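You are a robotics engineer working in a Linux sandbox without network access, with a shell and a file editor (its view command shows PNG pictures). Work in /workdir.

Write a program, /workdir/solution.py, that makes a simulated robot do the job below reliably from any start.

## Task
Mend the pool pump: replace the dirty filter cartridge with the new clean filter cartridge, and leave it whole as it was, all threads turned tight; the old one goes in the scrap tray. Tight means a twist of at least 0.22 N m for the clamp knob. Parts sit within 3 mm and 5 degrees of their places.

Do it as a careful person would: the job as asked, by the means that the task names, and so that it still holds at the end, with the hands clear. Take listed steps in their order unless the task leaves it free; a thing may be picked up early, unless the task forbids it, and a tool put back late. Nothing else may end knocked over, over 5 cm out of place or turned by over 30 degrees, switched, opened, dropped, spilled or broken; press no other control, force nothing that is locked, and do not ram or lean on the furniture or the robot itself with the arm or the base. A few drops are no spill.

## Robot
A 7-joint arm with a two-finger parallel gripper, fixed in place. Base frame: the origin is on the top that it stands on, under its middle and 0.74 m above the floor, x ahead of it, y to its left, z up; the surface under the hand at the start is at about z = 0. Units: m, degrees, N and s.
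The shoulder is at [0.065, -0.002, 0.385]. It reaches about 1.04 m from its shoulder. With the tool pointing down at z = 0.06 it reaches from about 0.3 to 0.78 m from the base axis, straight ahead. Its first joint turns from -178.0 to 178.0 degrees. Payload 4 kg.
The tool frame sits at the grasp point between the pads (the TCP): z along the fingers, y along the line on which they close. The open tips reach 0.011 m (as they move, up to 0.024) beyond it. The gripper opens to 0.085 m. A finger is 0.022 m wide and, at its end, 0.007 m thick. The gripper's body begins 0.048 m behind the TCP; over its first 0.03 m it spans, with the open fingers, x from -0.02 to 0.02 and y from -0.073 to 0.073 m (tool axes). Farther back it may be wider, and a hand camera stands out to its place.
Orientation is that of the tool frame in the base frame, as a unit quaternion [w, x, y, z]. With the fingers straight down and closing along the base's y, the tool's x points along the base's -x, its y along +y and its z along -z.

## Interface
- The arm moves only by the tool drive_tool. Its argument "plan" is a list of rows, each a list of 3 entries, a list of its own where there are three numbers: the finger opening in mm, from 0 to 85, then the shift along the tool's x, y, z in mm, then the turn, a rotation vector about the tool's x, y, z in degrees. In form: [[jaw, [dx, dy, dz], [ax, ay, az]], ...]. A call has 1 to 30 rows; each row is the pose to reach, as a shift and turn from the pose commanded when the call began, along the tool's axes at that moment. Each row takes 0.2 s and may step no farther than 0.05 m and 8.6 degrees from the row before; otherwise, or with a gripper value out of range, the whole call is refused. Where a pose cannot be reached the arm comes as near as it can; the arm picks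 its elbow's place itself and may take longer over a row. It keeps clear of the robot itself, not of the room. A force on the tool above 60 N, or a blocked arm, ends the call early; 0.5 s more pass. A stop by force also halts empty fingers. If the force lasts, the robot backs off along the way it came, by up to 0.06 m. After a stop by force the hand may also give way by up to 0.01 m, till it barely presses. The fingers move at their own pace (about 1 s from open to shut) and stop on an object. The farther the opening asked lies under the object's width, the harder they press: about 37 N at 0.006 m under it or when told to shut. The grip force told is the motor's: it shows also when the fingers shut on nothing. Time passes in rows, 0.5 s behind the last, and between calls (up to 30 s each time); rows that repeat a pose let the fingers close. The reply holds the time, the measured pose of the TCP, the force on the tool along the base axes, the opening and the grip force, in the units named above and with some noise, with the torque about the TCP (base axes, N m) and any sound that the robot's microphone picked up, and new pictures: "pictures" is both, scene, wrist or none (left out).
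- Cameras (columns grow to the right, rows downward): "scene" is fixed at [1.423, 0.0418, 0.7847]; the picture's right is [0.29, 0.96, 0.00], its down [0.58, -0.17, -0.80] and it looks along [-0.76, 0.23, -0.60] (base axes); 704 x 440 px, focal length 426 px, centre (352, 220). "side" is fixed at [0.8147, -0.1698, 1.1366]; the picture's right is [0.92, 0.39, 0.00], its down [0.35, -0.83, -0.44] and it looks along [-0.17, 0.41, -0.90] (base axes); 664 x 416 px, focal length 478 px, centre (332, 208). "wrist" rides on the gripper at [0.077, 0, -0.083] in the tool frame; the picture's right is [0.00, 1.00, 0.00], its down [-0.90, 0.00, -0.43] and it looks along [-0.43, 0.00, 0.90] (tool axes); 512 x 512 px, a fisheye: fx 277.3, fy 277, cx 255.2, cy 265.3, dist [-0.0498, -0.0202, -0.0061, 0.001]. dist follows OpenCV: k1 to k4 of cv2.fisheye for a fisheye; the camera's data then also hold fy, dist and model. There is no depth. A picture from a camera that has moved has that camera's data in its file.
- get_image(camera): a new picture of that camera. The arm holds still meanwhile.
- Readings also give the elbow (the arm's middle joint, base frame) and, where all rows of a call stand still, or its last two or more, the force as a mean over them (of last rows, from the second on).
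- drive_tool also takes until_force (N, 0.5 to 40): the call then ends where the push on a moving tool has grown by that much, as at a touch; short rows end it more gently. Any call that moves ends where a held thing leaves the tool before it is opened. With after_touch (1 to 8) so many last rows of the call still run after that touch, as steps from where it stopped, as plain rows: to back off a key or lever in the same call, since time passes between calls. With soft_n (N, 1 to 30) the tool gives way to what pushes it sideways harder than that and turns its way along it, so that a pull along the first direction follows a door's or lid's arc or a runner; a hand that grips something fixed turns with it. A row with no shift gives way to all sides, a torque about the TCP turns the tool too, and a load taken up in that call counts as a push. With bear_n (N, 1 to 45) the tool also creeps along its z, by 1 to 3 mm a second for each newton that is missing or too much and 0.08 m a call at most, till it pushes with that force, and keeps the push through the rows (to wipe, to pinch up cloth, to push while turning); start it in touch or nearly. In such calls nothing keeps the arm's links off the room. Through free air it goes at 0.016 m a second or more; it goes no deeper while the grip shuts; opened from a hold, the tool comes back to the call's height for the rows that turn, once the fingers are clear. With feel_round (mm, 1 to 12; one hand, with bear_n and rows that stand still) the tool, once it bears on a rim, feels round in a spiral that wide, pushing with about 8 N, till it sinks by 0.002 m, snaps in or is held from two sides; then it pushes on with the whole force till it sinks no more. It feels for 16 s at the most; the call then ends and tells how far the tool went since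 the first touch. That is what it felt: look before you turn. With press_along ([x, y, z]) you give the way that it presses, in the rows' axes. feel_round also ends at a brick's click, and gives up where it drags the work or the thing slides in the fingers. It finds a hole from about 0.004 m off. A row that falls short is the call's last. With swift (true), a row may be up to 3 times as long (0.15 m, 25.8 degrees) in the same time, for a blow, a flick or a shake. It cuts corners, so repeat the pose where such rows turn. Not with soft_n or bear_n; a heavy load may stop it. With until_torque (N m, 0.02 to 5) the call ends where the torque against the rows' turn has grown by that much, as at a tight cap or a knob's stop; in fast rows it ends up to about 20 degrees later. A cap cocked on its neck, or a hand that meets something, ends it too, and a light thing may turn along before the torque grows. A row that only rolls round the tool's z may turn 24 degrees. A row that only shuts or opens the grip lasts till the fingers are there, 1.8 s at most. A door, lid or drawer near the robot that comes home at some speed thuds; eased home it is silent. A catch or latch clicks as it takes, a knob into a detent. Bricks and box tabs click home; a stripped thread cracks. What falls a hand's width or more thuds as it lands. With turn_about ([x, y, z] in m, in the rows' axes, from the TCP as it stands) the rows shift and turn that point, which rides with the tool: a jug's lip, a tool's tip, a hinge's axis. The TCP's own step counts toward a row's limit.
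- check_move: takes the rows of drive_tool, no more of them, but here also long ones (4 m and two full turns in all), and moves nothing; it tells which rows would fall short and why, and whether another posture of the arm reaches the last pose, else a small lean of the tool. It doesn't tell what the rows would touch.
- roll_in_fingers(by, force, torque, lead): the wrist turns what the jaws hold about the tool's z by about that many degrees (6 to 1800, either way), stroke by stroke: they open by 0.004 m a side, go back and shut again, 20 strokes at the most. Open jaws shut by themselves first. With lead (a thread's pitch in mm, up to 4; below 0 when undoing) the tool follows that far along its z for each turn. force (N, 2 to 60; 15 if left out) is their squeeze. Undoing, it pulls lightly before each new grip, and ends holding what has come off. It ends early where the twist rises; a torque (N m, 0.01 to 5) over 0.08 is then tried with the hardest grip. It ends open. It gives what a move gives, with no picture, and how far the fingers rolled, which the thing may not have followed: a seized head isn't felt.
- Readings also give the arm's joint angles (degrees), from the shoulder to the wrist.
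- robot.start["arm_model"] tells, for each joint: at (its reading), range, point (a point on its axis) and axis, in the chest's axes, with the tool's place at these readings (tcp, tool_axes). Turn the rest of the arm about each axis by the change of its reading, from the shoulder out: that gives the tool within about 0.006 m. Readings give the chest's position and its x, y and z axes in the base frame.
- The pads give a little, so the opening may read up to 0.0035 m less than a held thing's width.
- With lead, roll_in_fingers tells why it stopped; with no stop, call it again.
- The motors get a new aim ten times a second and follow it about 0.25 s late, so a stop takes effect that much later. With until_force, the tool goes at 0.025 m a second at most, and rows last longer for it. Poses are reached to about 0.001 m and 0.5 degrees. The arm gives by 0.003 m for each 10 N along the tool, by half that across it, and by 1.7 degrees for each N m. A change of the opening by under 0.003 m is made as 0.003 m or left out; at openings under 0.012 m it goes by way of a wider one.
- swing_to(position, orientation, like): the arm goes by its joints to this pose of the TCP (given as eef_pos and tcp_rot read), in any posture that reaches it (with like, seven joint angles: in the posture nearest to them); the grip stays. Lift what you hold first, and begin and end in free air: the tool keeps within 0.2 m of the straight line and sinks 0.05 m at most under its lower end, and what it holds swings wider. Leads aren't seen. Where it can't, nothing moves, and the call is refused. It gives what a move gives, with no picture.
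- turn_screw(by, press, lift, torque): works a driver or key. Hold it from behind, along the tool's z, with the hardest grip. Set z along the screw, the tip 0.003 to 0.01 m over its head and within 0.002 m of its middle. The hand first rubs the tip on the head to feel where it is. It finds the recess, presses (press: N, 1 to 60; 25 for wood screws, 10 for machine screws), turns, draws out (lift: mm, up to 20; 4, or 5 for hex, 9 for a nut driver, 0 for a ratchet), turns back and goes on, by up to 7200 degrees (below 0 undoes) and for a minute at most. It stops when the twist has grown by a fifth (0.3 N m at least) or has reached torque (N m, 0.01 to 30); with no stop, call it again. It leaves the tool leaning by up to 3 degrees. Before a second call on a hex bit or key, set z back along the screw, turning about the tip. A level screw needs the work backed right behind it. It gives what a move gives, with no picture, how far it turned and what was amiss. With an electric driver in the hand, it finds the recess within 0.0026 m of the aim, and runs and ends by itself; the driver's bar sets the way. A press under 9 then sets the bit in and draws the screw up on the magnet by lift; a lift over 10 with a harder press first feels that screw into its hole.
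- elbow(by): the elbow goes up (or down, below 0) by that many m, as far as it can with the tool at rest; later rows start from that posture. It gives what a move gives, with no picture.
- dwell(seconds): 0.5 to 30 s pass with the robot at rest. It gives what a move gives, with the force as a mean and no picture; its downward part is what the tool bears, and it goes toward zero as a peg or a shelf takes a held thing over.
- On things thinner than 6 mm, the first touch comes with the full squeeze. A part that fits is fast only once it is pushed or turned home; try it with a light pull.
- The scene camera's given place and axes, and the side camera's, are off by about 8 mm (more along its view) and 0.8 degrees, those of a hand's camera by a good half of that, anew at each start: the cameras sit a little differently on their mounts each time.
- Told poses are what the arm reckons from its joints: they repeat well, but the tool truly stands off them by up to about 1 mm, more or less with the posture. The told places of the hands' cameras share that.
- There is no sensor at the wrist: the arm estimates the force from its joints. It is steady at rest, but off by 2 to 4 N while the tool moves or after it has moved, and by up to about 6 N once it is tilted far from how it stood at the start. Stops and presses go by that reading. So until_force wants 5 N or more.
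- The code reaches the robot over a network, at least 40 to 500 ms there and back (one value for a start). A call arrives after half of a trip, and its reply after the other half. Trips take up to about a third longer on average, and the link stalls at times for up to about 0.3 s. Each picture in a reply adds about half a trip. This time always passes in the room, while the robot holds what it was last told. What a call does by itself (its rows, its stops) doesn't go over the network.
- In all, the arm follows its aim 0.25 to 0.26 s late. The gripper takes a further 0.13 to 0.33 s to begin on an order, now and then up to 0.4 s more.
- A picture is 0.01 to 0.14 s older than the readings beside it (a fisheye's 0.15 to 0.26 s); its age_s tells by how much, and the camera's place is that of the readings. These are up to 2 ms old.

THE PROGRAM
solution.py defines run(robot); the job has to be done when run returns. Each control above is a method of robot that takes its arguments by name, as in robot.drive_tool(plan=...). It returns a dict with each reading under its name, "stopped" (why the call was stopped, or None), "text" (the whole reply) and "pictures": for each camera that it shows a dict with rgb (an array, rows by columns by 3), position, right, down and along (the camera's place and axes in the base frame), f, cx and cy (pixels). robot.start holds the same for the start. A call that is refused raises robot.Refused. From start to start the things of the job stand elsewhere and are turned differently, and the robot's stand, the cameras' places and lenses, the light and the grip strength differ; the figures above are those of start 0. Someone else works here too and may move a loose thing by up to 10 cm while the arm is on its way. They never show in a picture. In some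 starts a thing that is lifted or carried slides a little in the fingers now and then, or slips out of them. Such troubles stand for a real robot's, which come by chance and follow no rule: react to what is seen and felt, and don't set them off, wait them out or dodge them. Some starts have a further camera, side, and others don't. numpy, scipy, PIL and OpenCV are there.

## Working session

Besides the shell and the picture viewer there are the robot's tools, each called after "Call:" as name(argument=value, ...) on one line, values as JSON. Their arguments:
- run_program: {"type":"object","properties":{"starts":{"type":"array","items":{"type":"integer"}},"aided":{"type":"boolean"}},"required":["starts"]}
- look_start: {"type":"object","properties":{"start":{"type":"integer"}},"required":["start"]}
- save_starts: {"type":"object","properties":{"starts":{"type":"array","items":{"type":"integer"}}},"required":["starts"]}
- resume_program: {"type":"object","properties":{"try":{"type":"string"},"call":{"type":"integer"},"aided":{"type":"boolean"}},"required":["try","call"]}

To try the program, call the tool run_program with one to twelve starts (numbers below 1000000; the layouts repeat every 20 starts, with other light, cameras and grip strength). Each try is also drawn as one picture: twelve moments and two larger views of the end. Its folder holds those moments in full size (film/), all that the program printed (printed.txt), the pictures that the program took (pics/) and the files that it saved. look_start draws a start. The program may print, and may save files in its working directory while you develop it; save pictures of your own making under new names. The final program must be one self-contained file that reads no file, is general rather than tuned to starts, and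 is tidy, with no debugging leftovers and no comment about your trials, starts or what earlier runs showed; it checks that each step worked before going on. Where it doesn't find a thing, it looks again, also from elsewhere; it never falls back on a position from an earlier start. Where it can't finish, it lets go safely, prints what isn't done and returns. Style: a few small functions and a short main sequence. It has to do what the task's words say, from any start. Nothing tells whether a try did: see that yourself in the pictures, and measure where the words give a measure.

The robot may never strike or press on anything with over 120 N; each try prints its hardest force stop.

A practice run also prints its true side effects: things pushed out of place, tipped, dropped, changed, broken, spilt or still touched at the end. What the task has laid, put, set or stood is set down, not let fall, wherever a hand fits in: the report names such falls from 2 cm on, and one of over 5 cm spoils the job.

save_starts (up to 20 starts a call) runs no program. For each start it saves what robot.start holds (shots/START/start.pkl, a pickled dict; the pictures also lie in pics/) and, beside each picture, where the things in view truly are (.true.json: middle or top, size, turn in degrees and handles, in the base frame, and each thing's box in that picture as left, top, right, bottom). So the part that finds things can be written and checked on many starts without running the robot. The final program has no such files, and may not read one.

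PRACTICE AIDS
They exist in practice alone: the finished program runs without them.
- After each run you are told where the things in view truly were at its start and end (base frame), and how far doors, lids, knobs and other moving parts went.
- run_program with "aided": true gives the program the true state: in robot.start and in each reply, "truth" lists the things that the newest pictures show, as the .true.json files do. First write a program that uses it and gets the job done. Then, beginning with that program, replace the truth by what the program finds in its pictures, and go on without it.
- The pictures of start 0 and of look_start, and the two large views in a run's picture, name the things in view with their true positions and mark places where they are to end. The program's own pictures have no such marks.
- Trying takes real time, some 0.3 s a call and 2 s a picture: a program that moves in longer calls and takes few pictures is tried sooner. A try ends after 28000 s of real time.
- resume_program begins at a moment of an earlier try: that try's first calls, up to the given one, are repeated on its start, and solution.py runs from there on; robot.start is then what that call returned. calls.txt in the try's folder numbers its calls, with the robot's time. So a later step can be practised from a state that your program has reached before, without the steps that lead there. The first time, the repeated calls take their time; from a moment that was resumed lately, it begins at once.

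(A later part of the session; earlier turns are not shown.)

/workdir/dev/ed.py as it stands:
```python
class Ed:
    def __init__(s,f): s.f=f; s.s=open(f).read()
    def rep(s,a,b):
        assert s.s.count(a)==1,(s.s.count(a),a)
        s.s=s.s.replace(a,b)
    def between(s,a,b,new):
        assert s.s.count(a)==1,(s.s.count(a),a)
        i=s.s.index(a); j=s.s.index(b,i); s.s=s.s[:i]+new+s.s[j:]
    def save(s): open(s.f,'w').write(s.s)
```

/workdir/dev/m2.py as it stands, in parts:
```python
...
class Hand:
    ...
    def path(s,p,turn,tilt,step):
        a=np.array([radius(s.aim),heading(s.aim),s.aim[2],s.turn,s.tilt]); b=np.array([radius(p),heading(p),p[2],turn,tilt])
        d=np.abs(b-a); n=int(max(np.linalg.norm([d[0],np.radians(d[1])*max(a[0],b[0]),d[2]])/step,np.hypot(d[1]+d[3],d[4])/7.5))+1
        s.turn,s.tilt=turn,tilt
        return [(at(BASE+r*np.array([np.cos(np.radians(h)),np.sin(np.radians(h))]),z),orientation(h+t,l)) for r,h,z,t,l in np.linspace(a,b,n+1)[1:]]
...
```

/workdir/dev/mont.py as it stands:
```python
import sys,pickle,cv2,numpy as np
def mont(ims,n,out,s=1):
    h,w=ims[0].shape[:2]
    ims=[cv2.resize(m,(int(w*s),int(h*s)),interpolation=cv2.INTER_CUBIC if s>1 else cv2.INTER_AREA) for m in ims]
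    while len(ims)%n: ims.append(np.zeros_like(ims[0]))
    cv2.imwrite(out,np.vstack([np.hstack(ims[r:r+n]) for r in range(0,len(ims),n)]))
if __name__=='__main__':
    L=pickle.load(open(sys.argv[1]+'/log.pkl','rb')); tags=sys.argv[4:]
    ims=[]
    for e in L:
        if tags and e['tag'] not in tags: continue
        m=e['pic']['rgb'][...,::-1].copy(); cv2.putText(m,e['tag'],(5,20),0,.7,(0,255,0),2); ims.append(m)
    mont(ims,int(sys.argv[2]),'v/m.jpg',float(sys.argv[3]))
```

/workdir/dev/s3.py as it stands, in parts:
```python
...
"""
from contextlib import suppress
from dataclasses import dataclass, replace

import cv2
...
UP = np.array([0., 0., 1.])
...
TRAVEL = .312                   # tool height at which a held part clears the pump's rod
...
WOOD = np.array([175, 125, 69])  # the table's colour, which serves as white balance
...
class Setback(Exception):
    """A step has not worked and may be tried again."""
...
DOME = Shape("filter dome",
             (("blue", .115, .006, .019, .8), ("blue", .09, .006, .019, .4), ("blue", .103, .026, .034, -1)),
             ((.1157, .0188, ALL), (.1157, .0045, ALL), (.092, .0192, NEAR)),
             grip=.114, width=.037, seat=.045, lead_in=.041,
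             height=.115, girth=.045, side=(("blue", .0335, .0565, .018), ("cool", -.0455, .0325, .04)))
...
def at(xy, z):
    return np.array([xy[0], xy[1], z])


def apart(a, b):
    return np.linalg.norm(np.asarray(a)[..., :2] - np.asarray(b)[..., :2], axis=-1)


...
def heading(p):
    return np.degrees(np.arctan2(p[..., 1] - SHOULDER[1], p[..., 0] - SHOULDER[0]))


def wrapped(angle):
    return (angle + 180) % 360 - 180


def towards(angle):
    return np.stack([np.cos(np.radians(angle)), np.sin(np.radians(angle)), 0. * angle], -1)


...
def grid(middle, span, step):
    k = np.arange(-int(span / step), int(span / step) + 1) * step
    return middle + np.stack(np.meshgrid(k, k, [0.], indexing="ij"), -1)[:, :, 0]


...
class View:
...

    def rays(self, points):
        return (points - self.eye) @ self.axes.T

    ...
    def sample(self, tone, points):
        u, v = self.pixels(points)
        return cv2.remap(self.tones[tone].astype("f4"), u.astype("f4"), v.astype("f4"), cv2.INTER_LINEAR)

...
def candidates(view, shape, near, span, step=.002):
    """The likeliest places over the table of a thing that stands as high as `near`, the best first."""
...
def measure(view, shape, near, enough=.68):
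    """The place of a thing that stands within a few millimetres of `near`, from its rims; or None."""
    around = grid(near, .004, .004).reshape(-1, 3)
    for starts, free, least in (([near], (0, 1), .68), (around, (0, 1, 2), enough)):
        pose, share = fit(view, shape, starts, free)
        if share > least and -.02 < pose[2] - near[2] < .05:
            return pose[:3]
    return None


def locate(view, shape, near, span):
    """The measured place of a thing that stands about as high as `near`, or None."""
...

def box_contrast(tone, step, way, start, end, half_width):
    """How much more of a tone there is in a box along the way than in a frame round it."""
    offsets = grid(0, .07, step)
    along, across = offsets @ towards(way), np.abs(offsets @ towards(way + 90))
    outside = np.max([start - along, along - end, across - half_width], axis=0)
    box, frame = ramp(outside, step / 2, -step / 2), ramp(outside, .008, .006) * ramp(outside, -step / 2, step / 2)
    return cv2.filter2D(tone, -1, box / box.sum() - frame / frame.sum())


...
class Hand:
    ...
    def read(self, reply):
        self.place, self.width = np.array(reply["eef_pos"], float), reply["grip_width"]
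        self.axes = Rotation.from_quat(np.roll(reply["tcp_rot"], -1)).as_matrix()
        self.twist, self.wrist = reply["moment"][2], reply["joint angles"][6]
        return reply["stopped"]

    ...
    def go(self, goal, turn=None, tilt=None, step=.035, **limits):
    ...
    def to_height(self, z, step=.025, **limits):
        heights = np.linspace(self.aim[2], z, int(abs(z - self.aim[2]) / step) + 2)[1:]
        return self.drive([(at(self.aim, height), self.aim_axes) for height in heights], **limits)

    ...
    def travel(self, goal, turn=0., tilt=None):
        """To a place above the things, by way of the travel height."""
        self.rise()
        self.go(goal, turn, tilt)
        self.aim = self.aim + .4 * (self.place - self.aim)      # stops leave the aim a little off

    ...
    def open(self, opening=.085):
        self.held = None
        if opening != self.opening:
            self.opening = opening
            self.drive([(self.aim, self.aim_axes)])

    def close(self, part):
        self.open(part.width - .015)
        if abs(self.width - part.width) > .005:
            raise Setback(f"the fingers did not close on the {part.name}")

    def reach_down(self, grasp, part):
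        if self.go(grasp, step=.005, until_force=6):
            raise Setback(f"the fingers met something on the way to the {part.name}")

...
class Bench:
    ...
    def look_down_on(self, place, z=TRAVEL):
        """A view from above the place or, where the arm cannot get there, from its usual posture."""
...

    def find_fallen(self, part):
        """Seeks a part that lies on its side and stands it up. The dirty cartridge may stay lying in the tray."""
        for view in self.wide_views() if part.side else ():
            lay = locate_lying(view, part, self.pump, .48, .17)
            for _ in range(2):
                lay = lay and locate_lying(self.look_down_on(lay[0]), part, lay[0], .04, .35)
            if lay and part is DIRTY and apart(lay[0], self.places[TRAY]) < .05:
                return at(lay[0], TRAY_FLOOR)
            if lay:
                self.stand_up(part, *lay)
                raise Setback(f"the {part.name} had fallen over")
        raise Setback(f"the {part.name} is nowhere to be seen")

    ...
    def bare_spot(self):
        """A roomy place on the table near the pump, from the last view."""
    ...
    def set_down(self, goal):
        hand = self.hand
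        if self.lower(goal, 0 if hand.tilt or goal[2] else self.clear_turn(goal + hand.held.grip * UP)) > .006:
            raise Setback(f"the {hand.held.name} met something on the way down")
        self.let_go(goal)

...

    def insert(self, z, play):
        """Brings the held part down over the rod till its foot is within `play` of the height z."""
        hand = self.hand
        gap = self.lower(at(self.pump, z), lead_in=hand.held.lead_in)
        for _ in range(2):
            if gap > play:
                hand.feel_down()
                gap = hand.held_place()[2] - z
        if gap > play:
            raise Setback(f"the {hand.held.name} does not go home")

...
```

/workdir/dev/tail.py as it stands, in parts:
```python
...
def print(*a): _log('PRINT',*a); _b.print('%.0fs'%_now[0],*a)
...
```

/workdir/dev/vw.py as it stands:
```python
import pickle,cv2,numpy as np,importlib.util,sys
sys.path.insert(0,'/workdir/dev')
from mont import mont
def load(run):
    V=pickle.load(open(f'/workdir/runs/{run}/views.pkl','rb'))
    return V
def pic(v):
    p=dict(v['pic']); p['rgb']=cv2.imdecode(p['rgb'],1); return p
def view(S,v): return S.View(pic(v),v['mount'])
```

Call:
run_program(starts=[61,0,9,3,2,13], aided=true)

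```text
start 61: the program ran to its end; ended at 778 s after 581 calls; force stops 0; side effects: none; picture: runs/027_start61/film.png
truly, at the start (base frame, m): clean filter cartridge middle [0.749, -0.273, 0.048], turned 111.0 degrees; filter dome middle [0.513, -0.124, 0.103], turned -45.0 degrees; clamp knob middle [0.513, -0.124, 0.172], turned -45.0 degrees; dirty filter cartridge middle [0.513, -0.124, 0.078], turned -45.0 degrees; scrap dish top [0.329, 0.06, 0.004], turned -45.0 degrees
truly, at the end (base frame, m): clean filter cartridge middle [0.749, -0.273, 0.048], turned 111.0 degrees; filter dome middle [0.521, -0.106, 0.129], turned -39.0 degrees; clamp knob middle [0.622, 0.015, 0.012], turned -91.0 degrees; dirty filter cartridge middle [0.512, -0.125, 0.078], turned -45.0 degrees; scrap dish top [0.329, 0.06, 0.004], turned -45.0 degrees; pool pump middle [0.55, -0.162, 0.086], turned -45.0 degrees
173s Setback: TEST drop filter dome z 0.284 off [1.7 3.4 0. ] pump [ 511.5 -124.1    0. ] {'centre': [0.512, -0.125, 0.143], 'tilt': 10}.
201s Setback: TEST drop filter dome z 0.231 off [-1.1 -2.8 -0. ] pump [ 511.5 -124.1    0. ] {'centre': [0.513, -0.123, 0.142], 'tilt': 13}.
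217s Setback: the filter dome has moved.
231s Setback: the filter dome has moved.
245s Setback: the filter dome has moved.
260s Setback: the filter dome has moved.
274s Setback: the filter dome has moved.
288s Setback: the filter dome has moved.
302s Setback: the filter dome has moved.
325s Setback: TEST drop filter dome z 0.296 off [-3.6 -2.2 -0. ] pump [ 511.5 -124.1    0. ] {'centre': [0.513, -0.105, 0.129], 'tilt': 31}.
429s Setback: the fingers met something on the way to the filter dome.
538s Setback: the fingers met something on the way to the filter dome.
655s Setback: the fingers met something on the way to the filter dome.
770s Setback: the fingers met something on the way to the filter dome.
777s Not done: take the dome off; put the dirty cartridge in the scrap tray; fit the clean cartridge; put the dome back; set the knob on its thread; turn the knob tight.
end 778s feels 0

start 0: the program ran to its end; ended at 1108 s after 731 calls; force stops 0; side effects: none; picture: runs/027_start0/film.png
truly, at the start (base frame, m): clean filter cartridge middle [0.834, 0.209, 0.048], turned -107.0 degrees; filter dome middle [0.5, 0.275, 0.103], turned 0.0 degrees; clamp knob middle [0.5, 0.275, 0.172], turned 0.0 degrees; dirty filter cartridge middle [0.5, 0.275, 0.078], turned 0.0 degrees; scrap dish top [0.24, 0.275, 0.004], turned 0.0 degrees
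truly, at the end (base frame, m): clean filter cartridge middle [0.834, 0.209, 0.048], turned -107.0 degrees; filter dome middle [0.495, 0.294, 0.129], turned 4.0 degrees; clamp knob middle [0.5, 0.1, 0.012], turned -77.0 degrees; dirty filter cartridge middle [0.501, 0.274, 0.078], turned 1.0 degrees; scrap dish top [0.24, 0.275, 0.004], turned 0.0 degrees; pool pump middle [0.554, 0.275, 0.086], turned 0.0 degrees; scrap tray middle [0.24, 0.275, 0.018], turned 0.0 degrees
186s Setback: TEST drop filter dome z 0.252 off [-2.2  4.6  0. ] pump [500.5 274.4   0. ] {'centre': [0.501, 0.274, 0.143], 'tilt': 12}.
209s Setback: the filter dome has moved.
224s Setback: the filter dome has moved.
239s Setback: the filter dome has moved.
255s Setback: the filter dome has moved.
270s Setback: the filter dome has moved.
285s Setback: the filter dome has moved.
309s Setback: TEST drop filter dome z 0.231 off [-2.   0.4 -0. ] pump [500.5 274.4   0. ] {'centre': [0.489, 0.291, 0.128], 'tilt': 31}.
436s Setback: the fingers met something on the way to the filter dome.
563s Setback: the fingers met something on the way to the filter dome.
695s Setback: the fingers met something on the way to the filter dome.
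827s Setback: the fingers met something on the way to the filter dome.
960s Setback: the fingers met something on the way to the filter dome.
1098s Setback: the fingers met something on the way to the filter dome.
1106s Not done: take the dome off; put the dirty cartridge in the scrap tray; fit the clean cartridge; put the dome back; set the knob on its thread; turn the knob tight.
end 1108s feels 0

start 9: the program ran to its end; ended at 401 s after 287 calls; force stops 0; side effects: none; picture: runs/027_start9/film.png
truly, at the start (base frame, m): clean filter cartridge middle [0.293, 0.254, 0.048], turned 106.0 degrees; filter dome middle [0.275, 0.5, 0.103], turned -90.0 degrees; clamp knob middle [0.275, 0.5, 0.172], turned -90.0 degrees; dirty filter cartridge middle [0.275, 0.5, 0.078], turned -90.0 degrees; scrap dish top [0.275, 0.76, 0.004], turned -90.0 degrees; pool pump middle [0.275, 0.446, 0.086], turned -90.0 degrees; leaflet middle [0.562, 0.272, 0.133], turned -90.0 degrees
truly, at the end (base frame, m): clean filter cartridge middle [0.293, 0.254, 0.048], turned 106.0 degrees; filter dome middle [0.277, 0.498, 0.143], turned -88.0 degrees; clamp knob middle [0.1, 0.5, 0.012], turned -137.0 degrees; dirty filter cartridge middle [0.276, 0.499, 0.078], turned -90.0 degrees; scrap dish top [0.275, 0.76, 0.004], turned -90.0 degrees; pool pump middle [0.275, 0.447, 0.086], turned -90.0 degrees
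183s Setback: TEST drop filter dome z 0.215 off [-5.2 -2.1 -0. ] pump [274.5 500.    0. ] {'centre': [0.277, 0.5, 0.115], 'tilt': 4}.
210s Setback: TEST drop filter dome z 0.262 off [-0.7  1.6  0. ] pump [274.5 500.    0. ] {'centre': [0.277, 0.498, 0.143], 'tilt': 11}.
230s Setback: the filter dome has moved.
244s Setback: the filter dome has moved.
259s Setback: the filter dome has moved.
273s Setback: the filter dome has moved.
288s Setback: the filter dome has moved.
302s Setback: the filter dome has moved.
317s Setback: the filter dome has moved.
332s Setback: the filter dome has moved.
348s Setback: the filter dome has moved.
364s Setback: the filter dome has moved.
379s Setback: the filter dome has moved.
395s Setback: the filter dome has moved.
400s Not done: take the dome off; put the dirty cartridge in the scrap tray; fit the clean cartridge; put the dome back; set the knob on its thread; turn the knob tight.
end 401s feels 0

start 3: the program ran to its end; ended at 1877 s after 1148 calls; force stops 0; side effects: none; picture: runs/027_start3/film.png
truly, at the start (base frame, m): clean filter cartridge middle [0.535, 0.614, 0.048], turned -133.0 degrees; filter dome middle [0.265, 0.513, 0.103], turned 45.0 degrees; clamp knob middle [0.265, 0.513, 0.172], turned 45.0 degrees; dirty filter cartridge middle [0.265, 0.513, 0.078], turned 45.0 degrees; scrap dish top [0.081, 0.329, 0.004], turned 45.0 degrees
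truly, at the end (base frame, m): clean filter cartridge middle [0.535, 0.614, 0.048], turned -133.0 degrees; filter dome middle [0.252, 0.527, 0.129], turned 79.0 degrees; clamp knob middle [0.39, 0.388, 0.012], turned -34.0 degrees; dirty filter cartridge middle [0.266, 0.512, 0.078], turned 45.0 degrees; scrap dish top [0.081, 0.329, 0.004], turned 45.0 degrees; pool pump middle [0.303, 0.551, 0.086], turned 45.0 degrees; scrap tray middle [0.081, 0.329, 0.018], turned 45.0 degrees
197s Setback: TEST drop filter dome z 0.225 off [-6.4  4.8  0. ] pump [265.8 512.4   0. ] {'centre': [0.266, 0.511, 0.115], 'tilt': 3}.
229s Setback: TEST drop filter dome z 0.267 off [ 1.7  5.5 -0. ] pump [265.8 512.4   0. ] {'centre': [0.265, 0.513, 0.143], 'tilt': 11}.
266s Setback: TEST drop filter dome z 0.237 off [-0.6 -1.7  0. ] pump [265.8 512.4   0. ] {'centre': [0.263, 0.532, 0.129], 'tilt': 30}.
399s Setback: the fingers met something on the way to the filter dome.
533s Setback: the fingers met something on the way to the filter dome.
670s Setback: the fingers met something on the way to the filter dome.
818s Setback: the fingers met something on the way to the filter dome.
970s Setback: the fingers met something on the way to the filter dome.
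1117s Setback: the fingers met something on the way to the filter dome.
1267s Setback: the fingers met something on the way to the filter dome.
1415s Setback: the fingers met something on the way to the filter dome.
1565s Setback: the fingers met something on the way to the filter dome.
1713s Setback: the fingers met something on the way to the filter dome.
1867s Setback: the fingers met something on the way to the filter dome.
1875s Not done: take the dome off; put the dirty cartridge in the scrap tray; fit the clean cartridge; put the dome back; set the knob on its thread; turn the knob tight.
end 1877s feels 0

start 2: the program ran to its end; ended at 1505 s after 1117 calls; force stops 0; side effects: none; picture: runs/027_start2/film.png
truly, at the start (base frame, m): clean filter cartridge middle [0.51, -0.364, 0.048], turned 171.0 degrees; filter dome middle [0.477, -0.088, 0.103], turned -45.0 degrees; clamp knob middle [0.477, -0.088, 0.172], turned -45.0 degrees; dirty filter cartridge middle [0.477, -0.088, 0.078], turned -45.0 degrees; scrap dish top [0.293, 0.096, 0.004], turned -45.0 degrees
truly, at the end (base frame, m): clean filter cartridge middle [0.51, -0.364, 0.048], turned 171.0 degrees; filter dome middle [0.491, -0.073, 0.129], turned -31.0 degrees; clamp knob middle [0.347, -0.213, 0.012], turned -129.0 degrees; dirty filter cartridge middle [0.477, -0.09, 0.078], turned -46.0 degrees; scrap dish top [0.293, 0.096, 0.004], turned -45.0 degrees; pool pump middle [0.515, -0.126, 0.086], turned -45.0 degrees
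174s Setback: TEST drop filter dome z 0.212 off [0.5 0.7 0. ] pump [477.2 -89.5   0. ] {'centre': [0.477, -0.089, 0.103], 'tilt': 0}.
202s Setback: TEST drop filter dome z 0.257 off [ 2.3  2.7 -0. ] pump [476.9 -89.6   0. ] {'centre': [0.476, -0.09, 0.143], 'tilt': 11}.
228s Setback: TEST drop filter dome z 0.298 off [ 4.3  1.8 -0. ] pump [476.9 -89.6   0. ] {'centre': [0.488, -0.072, 0.129], 'tilt': 31}.
339s Setback: the fingers met something on the way to the filter dome.
459s Setback: the fingers met something on the way to the filter dome.
574s Setback: the fingers met something on the way to the filter dome.
689s Setback: the fingers met something on the way to the filter dome.
805s Setback: the fingers met something on the way to the filter dome.
920s Setback: the fingers met something on the way to the filter dome.
1034s Setback: the fingers met something on the way to the filter dome.
1150s Setback: the fingers met something on the way to the filter dome.
1265s Setback: the fingers met something on the way to the filter dome.
1380s Setback: the fingers met something on the way to the filter dome.
1496s Setback: the fingers met something on the way to the filter dome.
1504s Not done: take the dome off; put the dirty cartridge in the scrap tray; fit the clean cartridge; put the dome back; set the knob on its thread; turn the knob tight.
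end 1505s feels 0

start 13: the program ran to its end; ended at 380 s after 281 calls; force stops 0; side effects: none; picture: runs/027_start13/film.png
truly, at the start (base frame, m): clean filter cartridge middle [0.283, 0.154, 0.048], turned -146.0 degrees; filter dome middle [0.275, 0.5, 0.103], turned -90.0 degrees; clamp knob middle [0.275, 0.5, 0.172], turned -90.0 degrees; dirty filter cartridge middle [0.275, 0.5, 0.078], turned -90.0 degrees; scrap dish top [0.275, 0.76, 0.004], turned -90.0 degrees; leaflet middle [0.526, 0.225, 0.133], turned -87.0 degrees
truly, at the end (base frame, m): clean filter cartridge middle [0.283, 0.154, 0.048], turned -146.0 degrees; filter dome middle [0.276, 0.5, 0.143], turned -89.0 degrees; clamp knob middle [0.1, 0.499, 0.012], turned -139.0 degrees; dirty filter cartridge middle [0.276, 0.5, 0.078], turned -90.0 degrees; scrap dish top [0.275, 0.76, 0.004], turned -90.0 degrees; pool pump middle [0.275, 0.447, 0.086], turned -90.0 degrees
184s Setback: TEST drop filter dome z 0.282 off [-1.5 -2.2 -0. ] pump [274.5 500.1   0. ] {'centre': [0.278, 0.501, 0.142], 'tilt': 11}.
200s Setback: the filter dome has moved.
210s Setback: the filter dome has moved.
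220s Setback: the filter dome has moved.
230s Setback: the filter dome has moved.
240s Setback: the filter dome has moved.
250s Setback: the filter dome has moved.
265s Setback: the filter dome has moved.
275s Setback: the filter dome has moved.
302s Setback: TEST drop filter dome z 0.309 off [-0.1  1.1 -0. ] pump [274.5 500.1   0. ] {'centre': [0.276, 0.5, 0.143], 'tilt': 11}.
321s Setback: the filter dome has moved.
338s Setback: the filter dome has moved.
356s Setback: the filter dome has moved.
374s Setback: the filter dome has moved.
378s Not done: take the dome off; put the dirty cartridge in the scrap tray; fit the clean cartridge; put the dome back; set the knob on its thread; turn the knob tight.
end 380s feels 0
```

```bash
cd /workdir && cat > dev/hg.py <<'E'
import sys,re,glob; sys.path.insert(0,'/workdir/dev')
from vw import *
def cases(pat='027_*'):
    out=[]
    for r in sorted(glob.glob('/workdir/runs/'+pat)):
        run=r.split('/')[-1]; V=load(run); T=open(r+'/trace.txt').read()
        for m in re.finditer(r"TEST drop filter dome .*?pump \[([^\]]*)\] (\{.*\})",T):
            k=re.search(r'locate v(\d+) filter dome',T[m.end():])
            if k: out.append((run,int(k.group(1)),V[int(k.group(1))],np.array(m.group(1).split(),float)/1000,eval(m.group(2))))
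    return out
E
cat > /tmp/h.py <<'E'
import sys; sys.path.insert(0,'/workdir/dev')
from hg import *
import s3 as S
np.set_printoptions(precision=1,suppress=True)
ims=[]
for run,k,v,pump,t in cases():
    w=view(S,v); P=S.grid(S.at(pump,.19),.09,.0005)
    im=np.clip(w.sample('rgb',P)*S.WOOD.mean(),0,255).astype('u1')[...,::-1].copy()
    cv2.putText(im,f"{run[4:]} {t['tilt']}",(5,20),0,.6,(0,255,0),2); ims.append(im)
    c=list(S.candidates(w,S.DOME,S.at(pump,.075),.06))
    print(run,k,t,(np.array(t['centre'])-pump)*1e3,'eye',(w.eye-pump)*1e3,[(x-pump)[:2]*1e3 for x in c])
mont(ims,4,'v/m.jpg')
E
python /tmp/h.py; grep -h "locate v.* filter dome.*-> \[" runs/027_*/trace.txt | awk '{print $(NF-0)}' | tr -d ']' | sort -n | uniq | tr '\n' ' '
```

```text
027_start0 15 {'centre': [0.501, 0.274, 0.143], 'tilt': 12} [  0.5  -0.4 143. ] eye [ -2.   -0.3 394.6] [array([-4., 10.])]
027_start0 38 {'centre': [0.489, 0.291, 0.128], 'tilt': 31} [-11.5  16.6 128. ] eye [ -5.8   9.5 394.6] [array([-24.,  32.])]
027_start13 15 {'centre': [0.278, 0.501, 0.142], 'tilt': 11} [  3.5   0.9 142. ] eye [  1.9  -1.5 397.3] [array([-6., -2.])]
027_start13 38 {'centre': [0.276, 0.5, 0.143], 'tilt': 11} [  1.5  -0.1 143. ] eye [ -5.7  -3.5 396.2] [array([-8.,  0.])]
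027_start2 15 {'centre': [0.477, -0.089, 0.103], 'tilt': 0} [ -0.2   0.5 103. ] eye [ -6.    4.6 400.1] [array([0., 0.])]
027_start2 19 {'centre': [0.476, -0.09, 0.143], 'tilt': 11} [ -0.9  -0.4 143. ] eye [ -5.9   5.3 398.5] [array([6., 6.])]
027_start2 24 {'centre': [0.488, -0.072, 0.129], 'tilt': 31} [ 11.1  17.6 129. ] eye [ -0.3  11.3 399. ] [array([22., 34.])]
027_start3 15 {'centre': [0.266, 0.511, 0.115], 'tilt': 3} [  0.2  -1.4 115. ] eye [  1.7  -5.2 395.3] [array([0., 2.])]
027_start3 19 {'centre': [0.265, 0.513, 0.143], 'tilt': 11} [ -0.8   0.6 143. ] eye [  1.7  -4.5 395.4] [array([ 0., 12.])]
027_start3 25 {'centre': [0.263, 0.532, 0.129], 'tilt': 30} [ -2.8  19.6 129. ] eye [  2.8   6.5 396.5] [array([-4., 40.])]
027_start61 15 {'centre': [0.512, -0.125, 0.143], 'tilt': 10} [  0.5  -0.9 143. ] eye [ -7.3   3.5 396.8] [array([6., 6.])]
027_start61 20 {'centre': [0.513, -0.123, 0.142], 'tilt': 13} [  1.5   1.1 142. ] eye [ -1.9  10.4 396.5] [array([ 6., 12.])]
027_start61 45 {'centre': [0.513, -0.105, 0.129], 'tilt': 31} [  1.5  19.1 129. ] eye [ -0.6  15.7 396. ] [array([ 2., 40.])]
027_start9 15 {'centre': [0.277, 0.5, 0.115], 'tilt': 4} [  2.5   0.  115. ] eye [ -1.   -7.  389.8] [array([0., 0.])]
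027_start9 19 {'centre': [0.277, 0.498, 0.143], 'tilt': 11} [  2.5  -2.  143. ] eye [ -1.5  -6.4 389.6] [array([-4.,  6.])]
 53.7 54.9 78.3 78.5 78.7 79.9 
```

View /workdir/v/m.jpg

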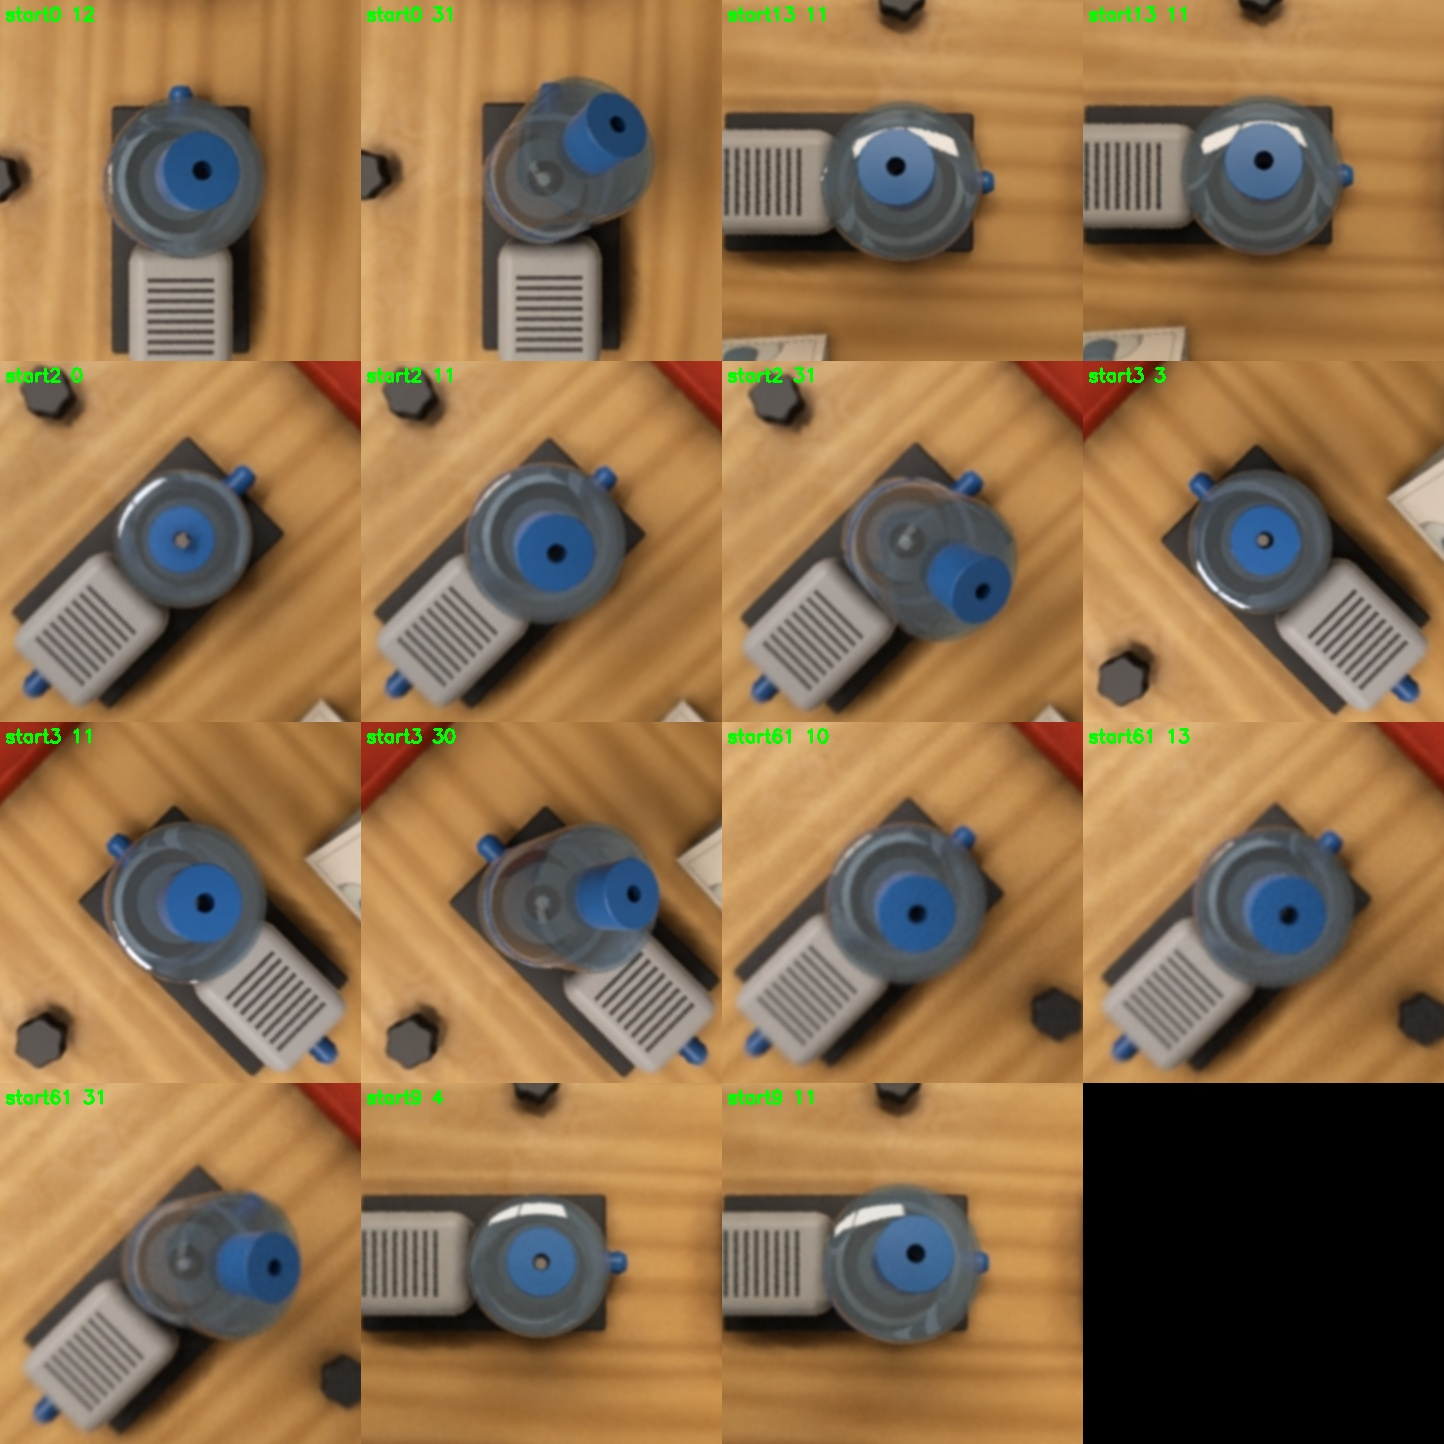

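```bash
cd /workdir && cat > /tmp/e.py <<'E'
import sys; sys.path.insert(0,'/workdir/dev')
from ed import Ed
e=Ed('/workdir/dev/s3.py')
e.rep('''from contextlib import suppress
''','''from contextlib import suppress
from copy import copy
''')
e.rep('''    def rays(self, points):
''','''    def in_frame(self, origin, frame):
        view = copy(self)
        view.eye, view.axes = (self.eye - origin) @ frame, self.axes @ frame
        return view

    def rays(self, points):
''')
e.rep('''-.02 < pose[2] - near[2] < .05:''','''abs(pose[2] - near[2]) < .02:''')
e.rep('''def box_contrast(''','''def locate_hanging(view, pump):
    """The foot of a dome that hangs on the rod's tip, the way that it leans and by how much; or None.

    It comes to rest against the cartridge, with the tip under its neck or under its shoulder.
    """
    for neck in candidates(view, DOME, at(pump, .075), .06):
        way = np.degrees(np.arctan2(*(neck - pump)[1::-1]))
        lean, z = (11, .0866) if apart(neck, pump) < .025 else (31, .08)
        foot = at(pump, z) - .0095 * towards(way)
        frame = Rotation.from_rotvec(lean * towards(way + 90), degrees=True).as_matrix()
        pose, share = fit(view.in_frame(foot, frame), DOME, grid(0, .004, .004).reshape(-1, 3), (0, 1))
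        if share > .6:
            return foot + frame @ pose[:3], way, lean
    return None


def box_contrast(''')
e.save()
E
python /tmp/e.py; cat > /tmp/h.py <<'E'
import sys; sys.path.insert(0,'/workdir/dev')
from hg import *
import s3 as S
np.set_printoptions(precision=1,suppress=True)
_fit=S.fit; L=[]
def fit(*a): r=_fit(*a); L.append('%.2f %s'%(r[1],r[0][:2]*1e3)); return r
S.fit=fit
for run,k,v,pump,t in cases():
    w=view(S,v); L.clear(); r=S.locate_hanging(w,pump); o=''
    if r:
        f,way,lean=r; c=f+.0575*(np.sin(np.radians(lean))*S.towards(way)+np.cos(np.radians(lean))*S.UP); o=f'way {way:.0f} err {(c-t["centre"])*1e3}'
    l=list(L); u=S.locate(w,S.DOME,S.at(pump,.045),.13)
    print(run,k,t['tilt'],l,o,'| upright',None if u is None else (u-pump)*1e3)
# pump with only the clean cartridge in it
for r in sorted(glob.glob('runs/025_*')+glob.glob('runs/012_*')):
    run=r.split('/')[-1]; V=load(run); T=open(r+'/trace.txt').read()
    ms=list(re.finditer(r"locate v(\d+) pump's bowl \[([^\]]*)\]",T))
    if ms:
        m=ms[-1]; L.clear(); pump=np.array(m.group(2).split(),float)/1000
        print(run,S.locate_hanging(view(S,V[int(m.group(1))]),pump),L)
E
python /tmp/h.py
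```

```text
027_start0 15 12 ['0.95 [-0.  -1.6]'] way 112 err [-1.1  0.2  0.3] | upright None
027_start0 38 31 ['0.69 [ 1.1 -0.8]'] way 127 err [ 0.4 -1.1  1.9] | upright None
027_start13 15 11 ['0.79 [5.  0.8]'] way -162 err [ 0.  -0.6  2. ] | upright None
027_start13 38 11 ['0.75 [ 2.4 -0.1]'] way 180 err [-0.6  0.   0.5] | upright None
027_start2 15 0 ['0.32 [-7.2  1.4]']  | upright [-0.3 -0.1 45. ]
027_start2 19 11 ['0.92 [-3.4 -1.6]'] way 45 err [-1.4 -0.1  0.7] | upright None
027_start2 24 31 ['0.67 [-1.4 -0.9]'] way 57 err [-1.4 -1.5  1.1] | upright None
027_start3 15 3 ['0.41 [-0.6 -6. ]']  | upright [-0.6  1.3 54.8]
027_start3 19 11 ['0.92 [ 0.5 -1.3]'] way 90 err [ 1.3 -0.4  0.3] | upright None
027_start3 25 30 ['0.72 [ 0.2 -2.4]'] way 96 err [ 1.  -1.6  1.5] | upright None
027_start61 15 10 ['0.93 [-3.6 -1.9]'] way 45 err [-3.   0.1  0.8] | upright None
027_start61 20 13 ['0.87 [0.4 0.9]'] way 63 err [-0.5  1.1  0.9] | upright None
027_start61 45 31 ['0.68 [-0.4 -2. ]'] way 87 err [-0.9 -0.8  1.4] | upright None
027_start9 15 4 ['0.27 [-6.1  0.7]']  | upright [-1.   0.6 53.5]
027_start9 19 11 ['0.76 [ 2.1 -4.5]'] way 124 err [-1.3 -1.2  1. ] | upright None
012_start35 None ['0.51 [5.9 5.9]']
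012_start36 None ['0.26 [ 2.  -4.1]']
012_start37 None ['0.23 [4.9 6. ]']
012_start38 None ['0.25 [ 1.6 -0.5]']
012_start39 None ['0.29 [2.5 0.6]']
012_start40 None ['0.24 [-2.1 -4.2]']
012_start41 None ['0.25 [-4.4 -4.7]']
012_start42 None ['0.27 [-0.8 -2.2]']
012_start43 None ['0.25 [-7.2  4.1]']
012_start44 None ['0.27 [ 6.2 -5. ]']
012_start46 None ['0.27 [8.5 2.1]']
012_start48 None ['0.32 [1.9 0.5]']
025_start12 None ['0.32 [ 1.9 -3. ]']
025_start15 None ['0.27 [ 2.  -4.8]']
025_start16 (array([0.3, 0.5, 0.1]), np.float64(-135.0), 11) ['0.62 [6.8 6.3]']
025_start19 None ['0.24 [-7.1 -5.1]']
025_start3 None ['0.56 [-7.5  6.4]']
025_start9 None ['0.26 [ 6.7 -0.1]']
```

```bash
cd /workdir && cat > /tmp/e.py <<'E'
import sys; sys.path.insert(0,'/workdir/dev')
from ed import Ed
e=Ed('/workdir/dev/s3.py')
e.rep('''        pose, share = fit(view.in_frame(foot, frame), DOME, grid(0, .004, .004).reshape(-1, 3), (0, 1))
        if share > .6:
''','''        upright = view.in_frame(foot, frame)
        pose, share = fit(upright, DOME, grid(0, .004, .004).reshape(-1, 3), (0, 1))
        round_hole = pose[:3] + DOME.height * UP + .008 * towards(np.arange(0, 360, 20))     # no cartridge's bore
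        if share > .55 and upright.sample("blue", round_hole[None]).mean() > .8:
''')
e.rep('''    def find_fallen(self, part):
        """Seeks a part that lies on its side and stands it up. The dirty cartridge may stay lying in the tray."""
''','''    def find_fallen(self, part):
        """Seeks a part that is not upright and stands it up. The dirty cartridge may stay lying in the tray."""
        hung = part is DOME and locate_hanging(self.look_down_on(self.pump), self.pump)
        if hung:
            self.unhook_dome(*hung)
            raise Setback("the filter dome hung askew on the rod")
''')
e.rep('''    def insert(self, z, play):
''','''    def unhook_dome(self, foot, way, lean):
        """Grips the leaning dome with half its lean, and stands it on the table with the other half."""
        hand, spot = self.hand, self.bare_spot()
        grasp = foot + (DOME.grip + .002) * Rotation.from_euler("ZY", [way, lean], degrees=True).apply(UP)
        turn = wrapped(way - heading(grasp))
        turn, tilt = (turn, -lean / 2) if abs(turn) < 90 else (wrapped(turn + 180), lean / 2)
        hand.open()
        hand.travel(at(grasp, TRAVEL), turn, tilt)
        hand.go(grasp + .04 * UP)
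        hand.reach_down(grasp, DOME)
        hand.close(DOME)
        hand.held, hand.hold = DOME, (foot - hand.place) @ hand.axes
        hand.to_height(TRAVEL, .01)
        hand.go(hand.aim, tilt=-tilt)
        self.set_down(spot)

    def insert(self, z, play):
''')
e.save()
E
python /tmp/e.py; cat >> /tmp/h.py <<'E'
E
sed -i 's/^S.fit=fit$/S.fit=fit\n_s=S.View.sample\ndef sm(s,t,p):\n    r=_s(s,t,p)\n    if p.shape==(1,18,3): L.append("B%.2f"%r.mean())\n    return r\nS.View.sample=sm/' /tmp/h.py; python /tmp/h.py | cut -c1-90
```

```text
027_start0 15 12 ['0.95 [-0.  -1.6]', 'B1.00'] way 112 err [-1.1  0.2  0.3] | upright None
027_start0 38 31 ['0.69 [ 1.1 -0.8]', 'B1.00'] way 127 err [ 0.4 -1.1  1.9] | upright None
027_start13 15 11 ['0.79 [5.  0.8]', 'B0.88'] way -162 err [ 0.  -0.6  2. ] | upright None
027_start13 38 11 ['0.75 [ 2.4 -0.1]', 'B0.87'] way 180 err [-0.6  0.   0.5] | upright Non
027_start2 15 0 ['0.32 [-7.2  1.4]']  | upright [-0.3 -0.1 45. ]
027_start2 19 11 ['0.92 [-3.4 -1.6]', 'B1.00'] way 45 err [-1.4 -0.1  0.7] | upright None
027_start2 24 31 ['0.67 [-1.4 -0.9]', 'B1.00'] way 57 err [-1.4 -1.5  1.1] | upright None
027_start3 15 3 ['0.41 [-0.6 -6. ]']  | upright [-0.6  1.3 54.8]
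027_start3 19 11 ['0.92 [ 0.5 -1.3]', 'B1.00'] way 90 err [ 1.3 -0.4  0.3] | upright None
027_start3 25 30 ['0.72 [ 0.2 -2.4]', 'B1.00'] way 96 err [ 1.  -1.6  1.5] | upright None
027_start61 15 10 ['0.93 [-3.6 -1.9]', 'B1.00'] way 45 err [-3.   0.1  0.8] | upright None
027_start61 20 13 ['0.87 [0.4 0.9]', 'B1.00'] way 63 err [-0.5  1.1  0.9] | upright None
027_start61 45 31 ['0.68 [-0.4 -2. ]', 'B1.00'] way 87 err [-0.9 -0.8  1.4] | upright None
027_start9 15 4 ['0.27 [-6.1  0.7]']  | upright [-1.   0.6 53.5]
027_start9 19 11 ['0.76 [ 2.1 -4.5]', 'B1.00'] way 124 err [-1.3 -1.2  1. ] | upright None
012_start35 None ['0.51 [5.9 5.9]']
012_start36 None ['0.26 [ 2.  -4.1]']
012_start37 None ['0.23 [4.9 6. ]']
012_start38 None ['0.25 [ 1.6 -0.5]']
012_start39 None ['0.29 [2.5 0.6]']
012_start40 None ['0.24 [-2.1 -4.2]']
012_start41 None ['0.25 [-4.4 -4.7]']
012_start42 None ['0.27 [-0.8 -2.2]']
012_start43 None ['0.25 [-7.2  4.1]']
012_start44 None ['0.27 [ 6.2 -5. ]']
012_start46 None ['0.27 [8.5 2.1]']
012_start48 None ['0.32 [1.9 0.5]']
025_start12 None ['0.32 [ 1.9 -3. ]']
025_start15 None ['0.27 [ 2.  -4.8]']
025_start16 None ['0.62 [6.8 6.3]', 'B0.68']
025_start19 None ['0.24 [-7.1 -5.1]']
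025_start3 None ['0.56 [-7.5  6.4]', 'B0.72']
025_start9 None ['0.26 [ 6.7 -0.1]']
```

```bash
cd /workdir && sed -i 's/round_hole\[None\]).mean() > .8:/round_hole[None]).min() > .3:/' dev/s3.py && sed -i 's/"B%.2f"%r.mean()/"B%.2f"%r.min()/' /tmp/h.py && python /tmp/h.py | grep B | cut -c1-70; cat dev/s3.py dev/tail.py dev/h6.py > solution.py; python -c "import solution"
```

```text
027_start0 15 12 ['0.95 [-0.  -1.6]', 'B1.00'] way 112 err [-1.1  0.2 
027_start0 38 31 ['0.69 [ 1.1 -0.8]', 'B1.00'] way 127 err [ 0.4 -1.1 
027_start13 15 11 ['0.79 [5.  0.8]', 'B0.64'] way -162 err [ 0.  -0.6 
027_start13 38 11 ['0.75 [ 2.4 -0.1]', 'B0.65'] way 180 err [-0.6  0. 
027_start2 19 11 ['0.92 [-3.4 -1.6]', 'B1.00'] way 45 err [-1.4 -0.1  
027_start2 24 31 ['0.67 [-1.4 -0.9]', 'B1.00'] way 57 err [-1.4 -1.5  
027_start3 19 11 ['0.92 [ 0.5 -1.3]', 'B1.00'] way 90 err [ 1.3 -0.4  
027_start3 25 30 ['0.72 [ 0.2 -2.4]', 'B1.00'] way 96 err [ 1.  -1.6  
027_start61 15 10 ['0.93 [-3.6 -1.9]', 'B1.00'] way 45 err [-3.   0.1 
027_start61 20 13 ['0.87 [0.4 0.9]', 'B1.00'] way 63 err [-0.5  1.1  0
027_start61 45 31 ['0.68 [-0.4 -2. ]', 'B1.00'] way 87 err [-0.9 -0.8 
027_start9 19 11 ['0.76 [ 2.1 -4.5]', 'B1.00'] way 124 err [-1.3 -1.2 
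025_start16 None ['0.62 [6.8 6.3]', 'B0.00']
025_start3 None ['0.56 [-7.5  6.4]', 'B0.00']
```

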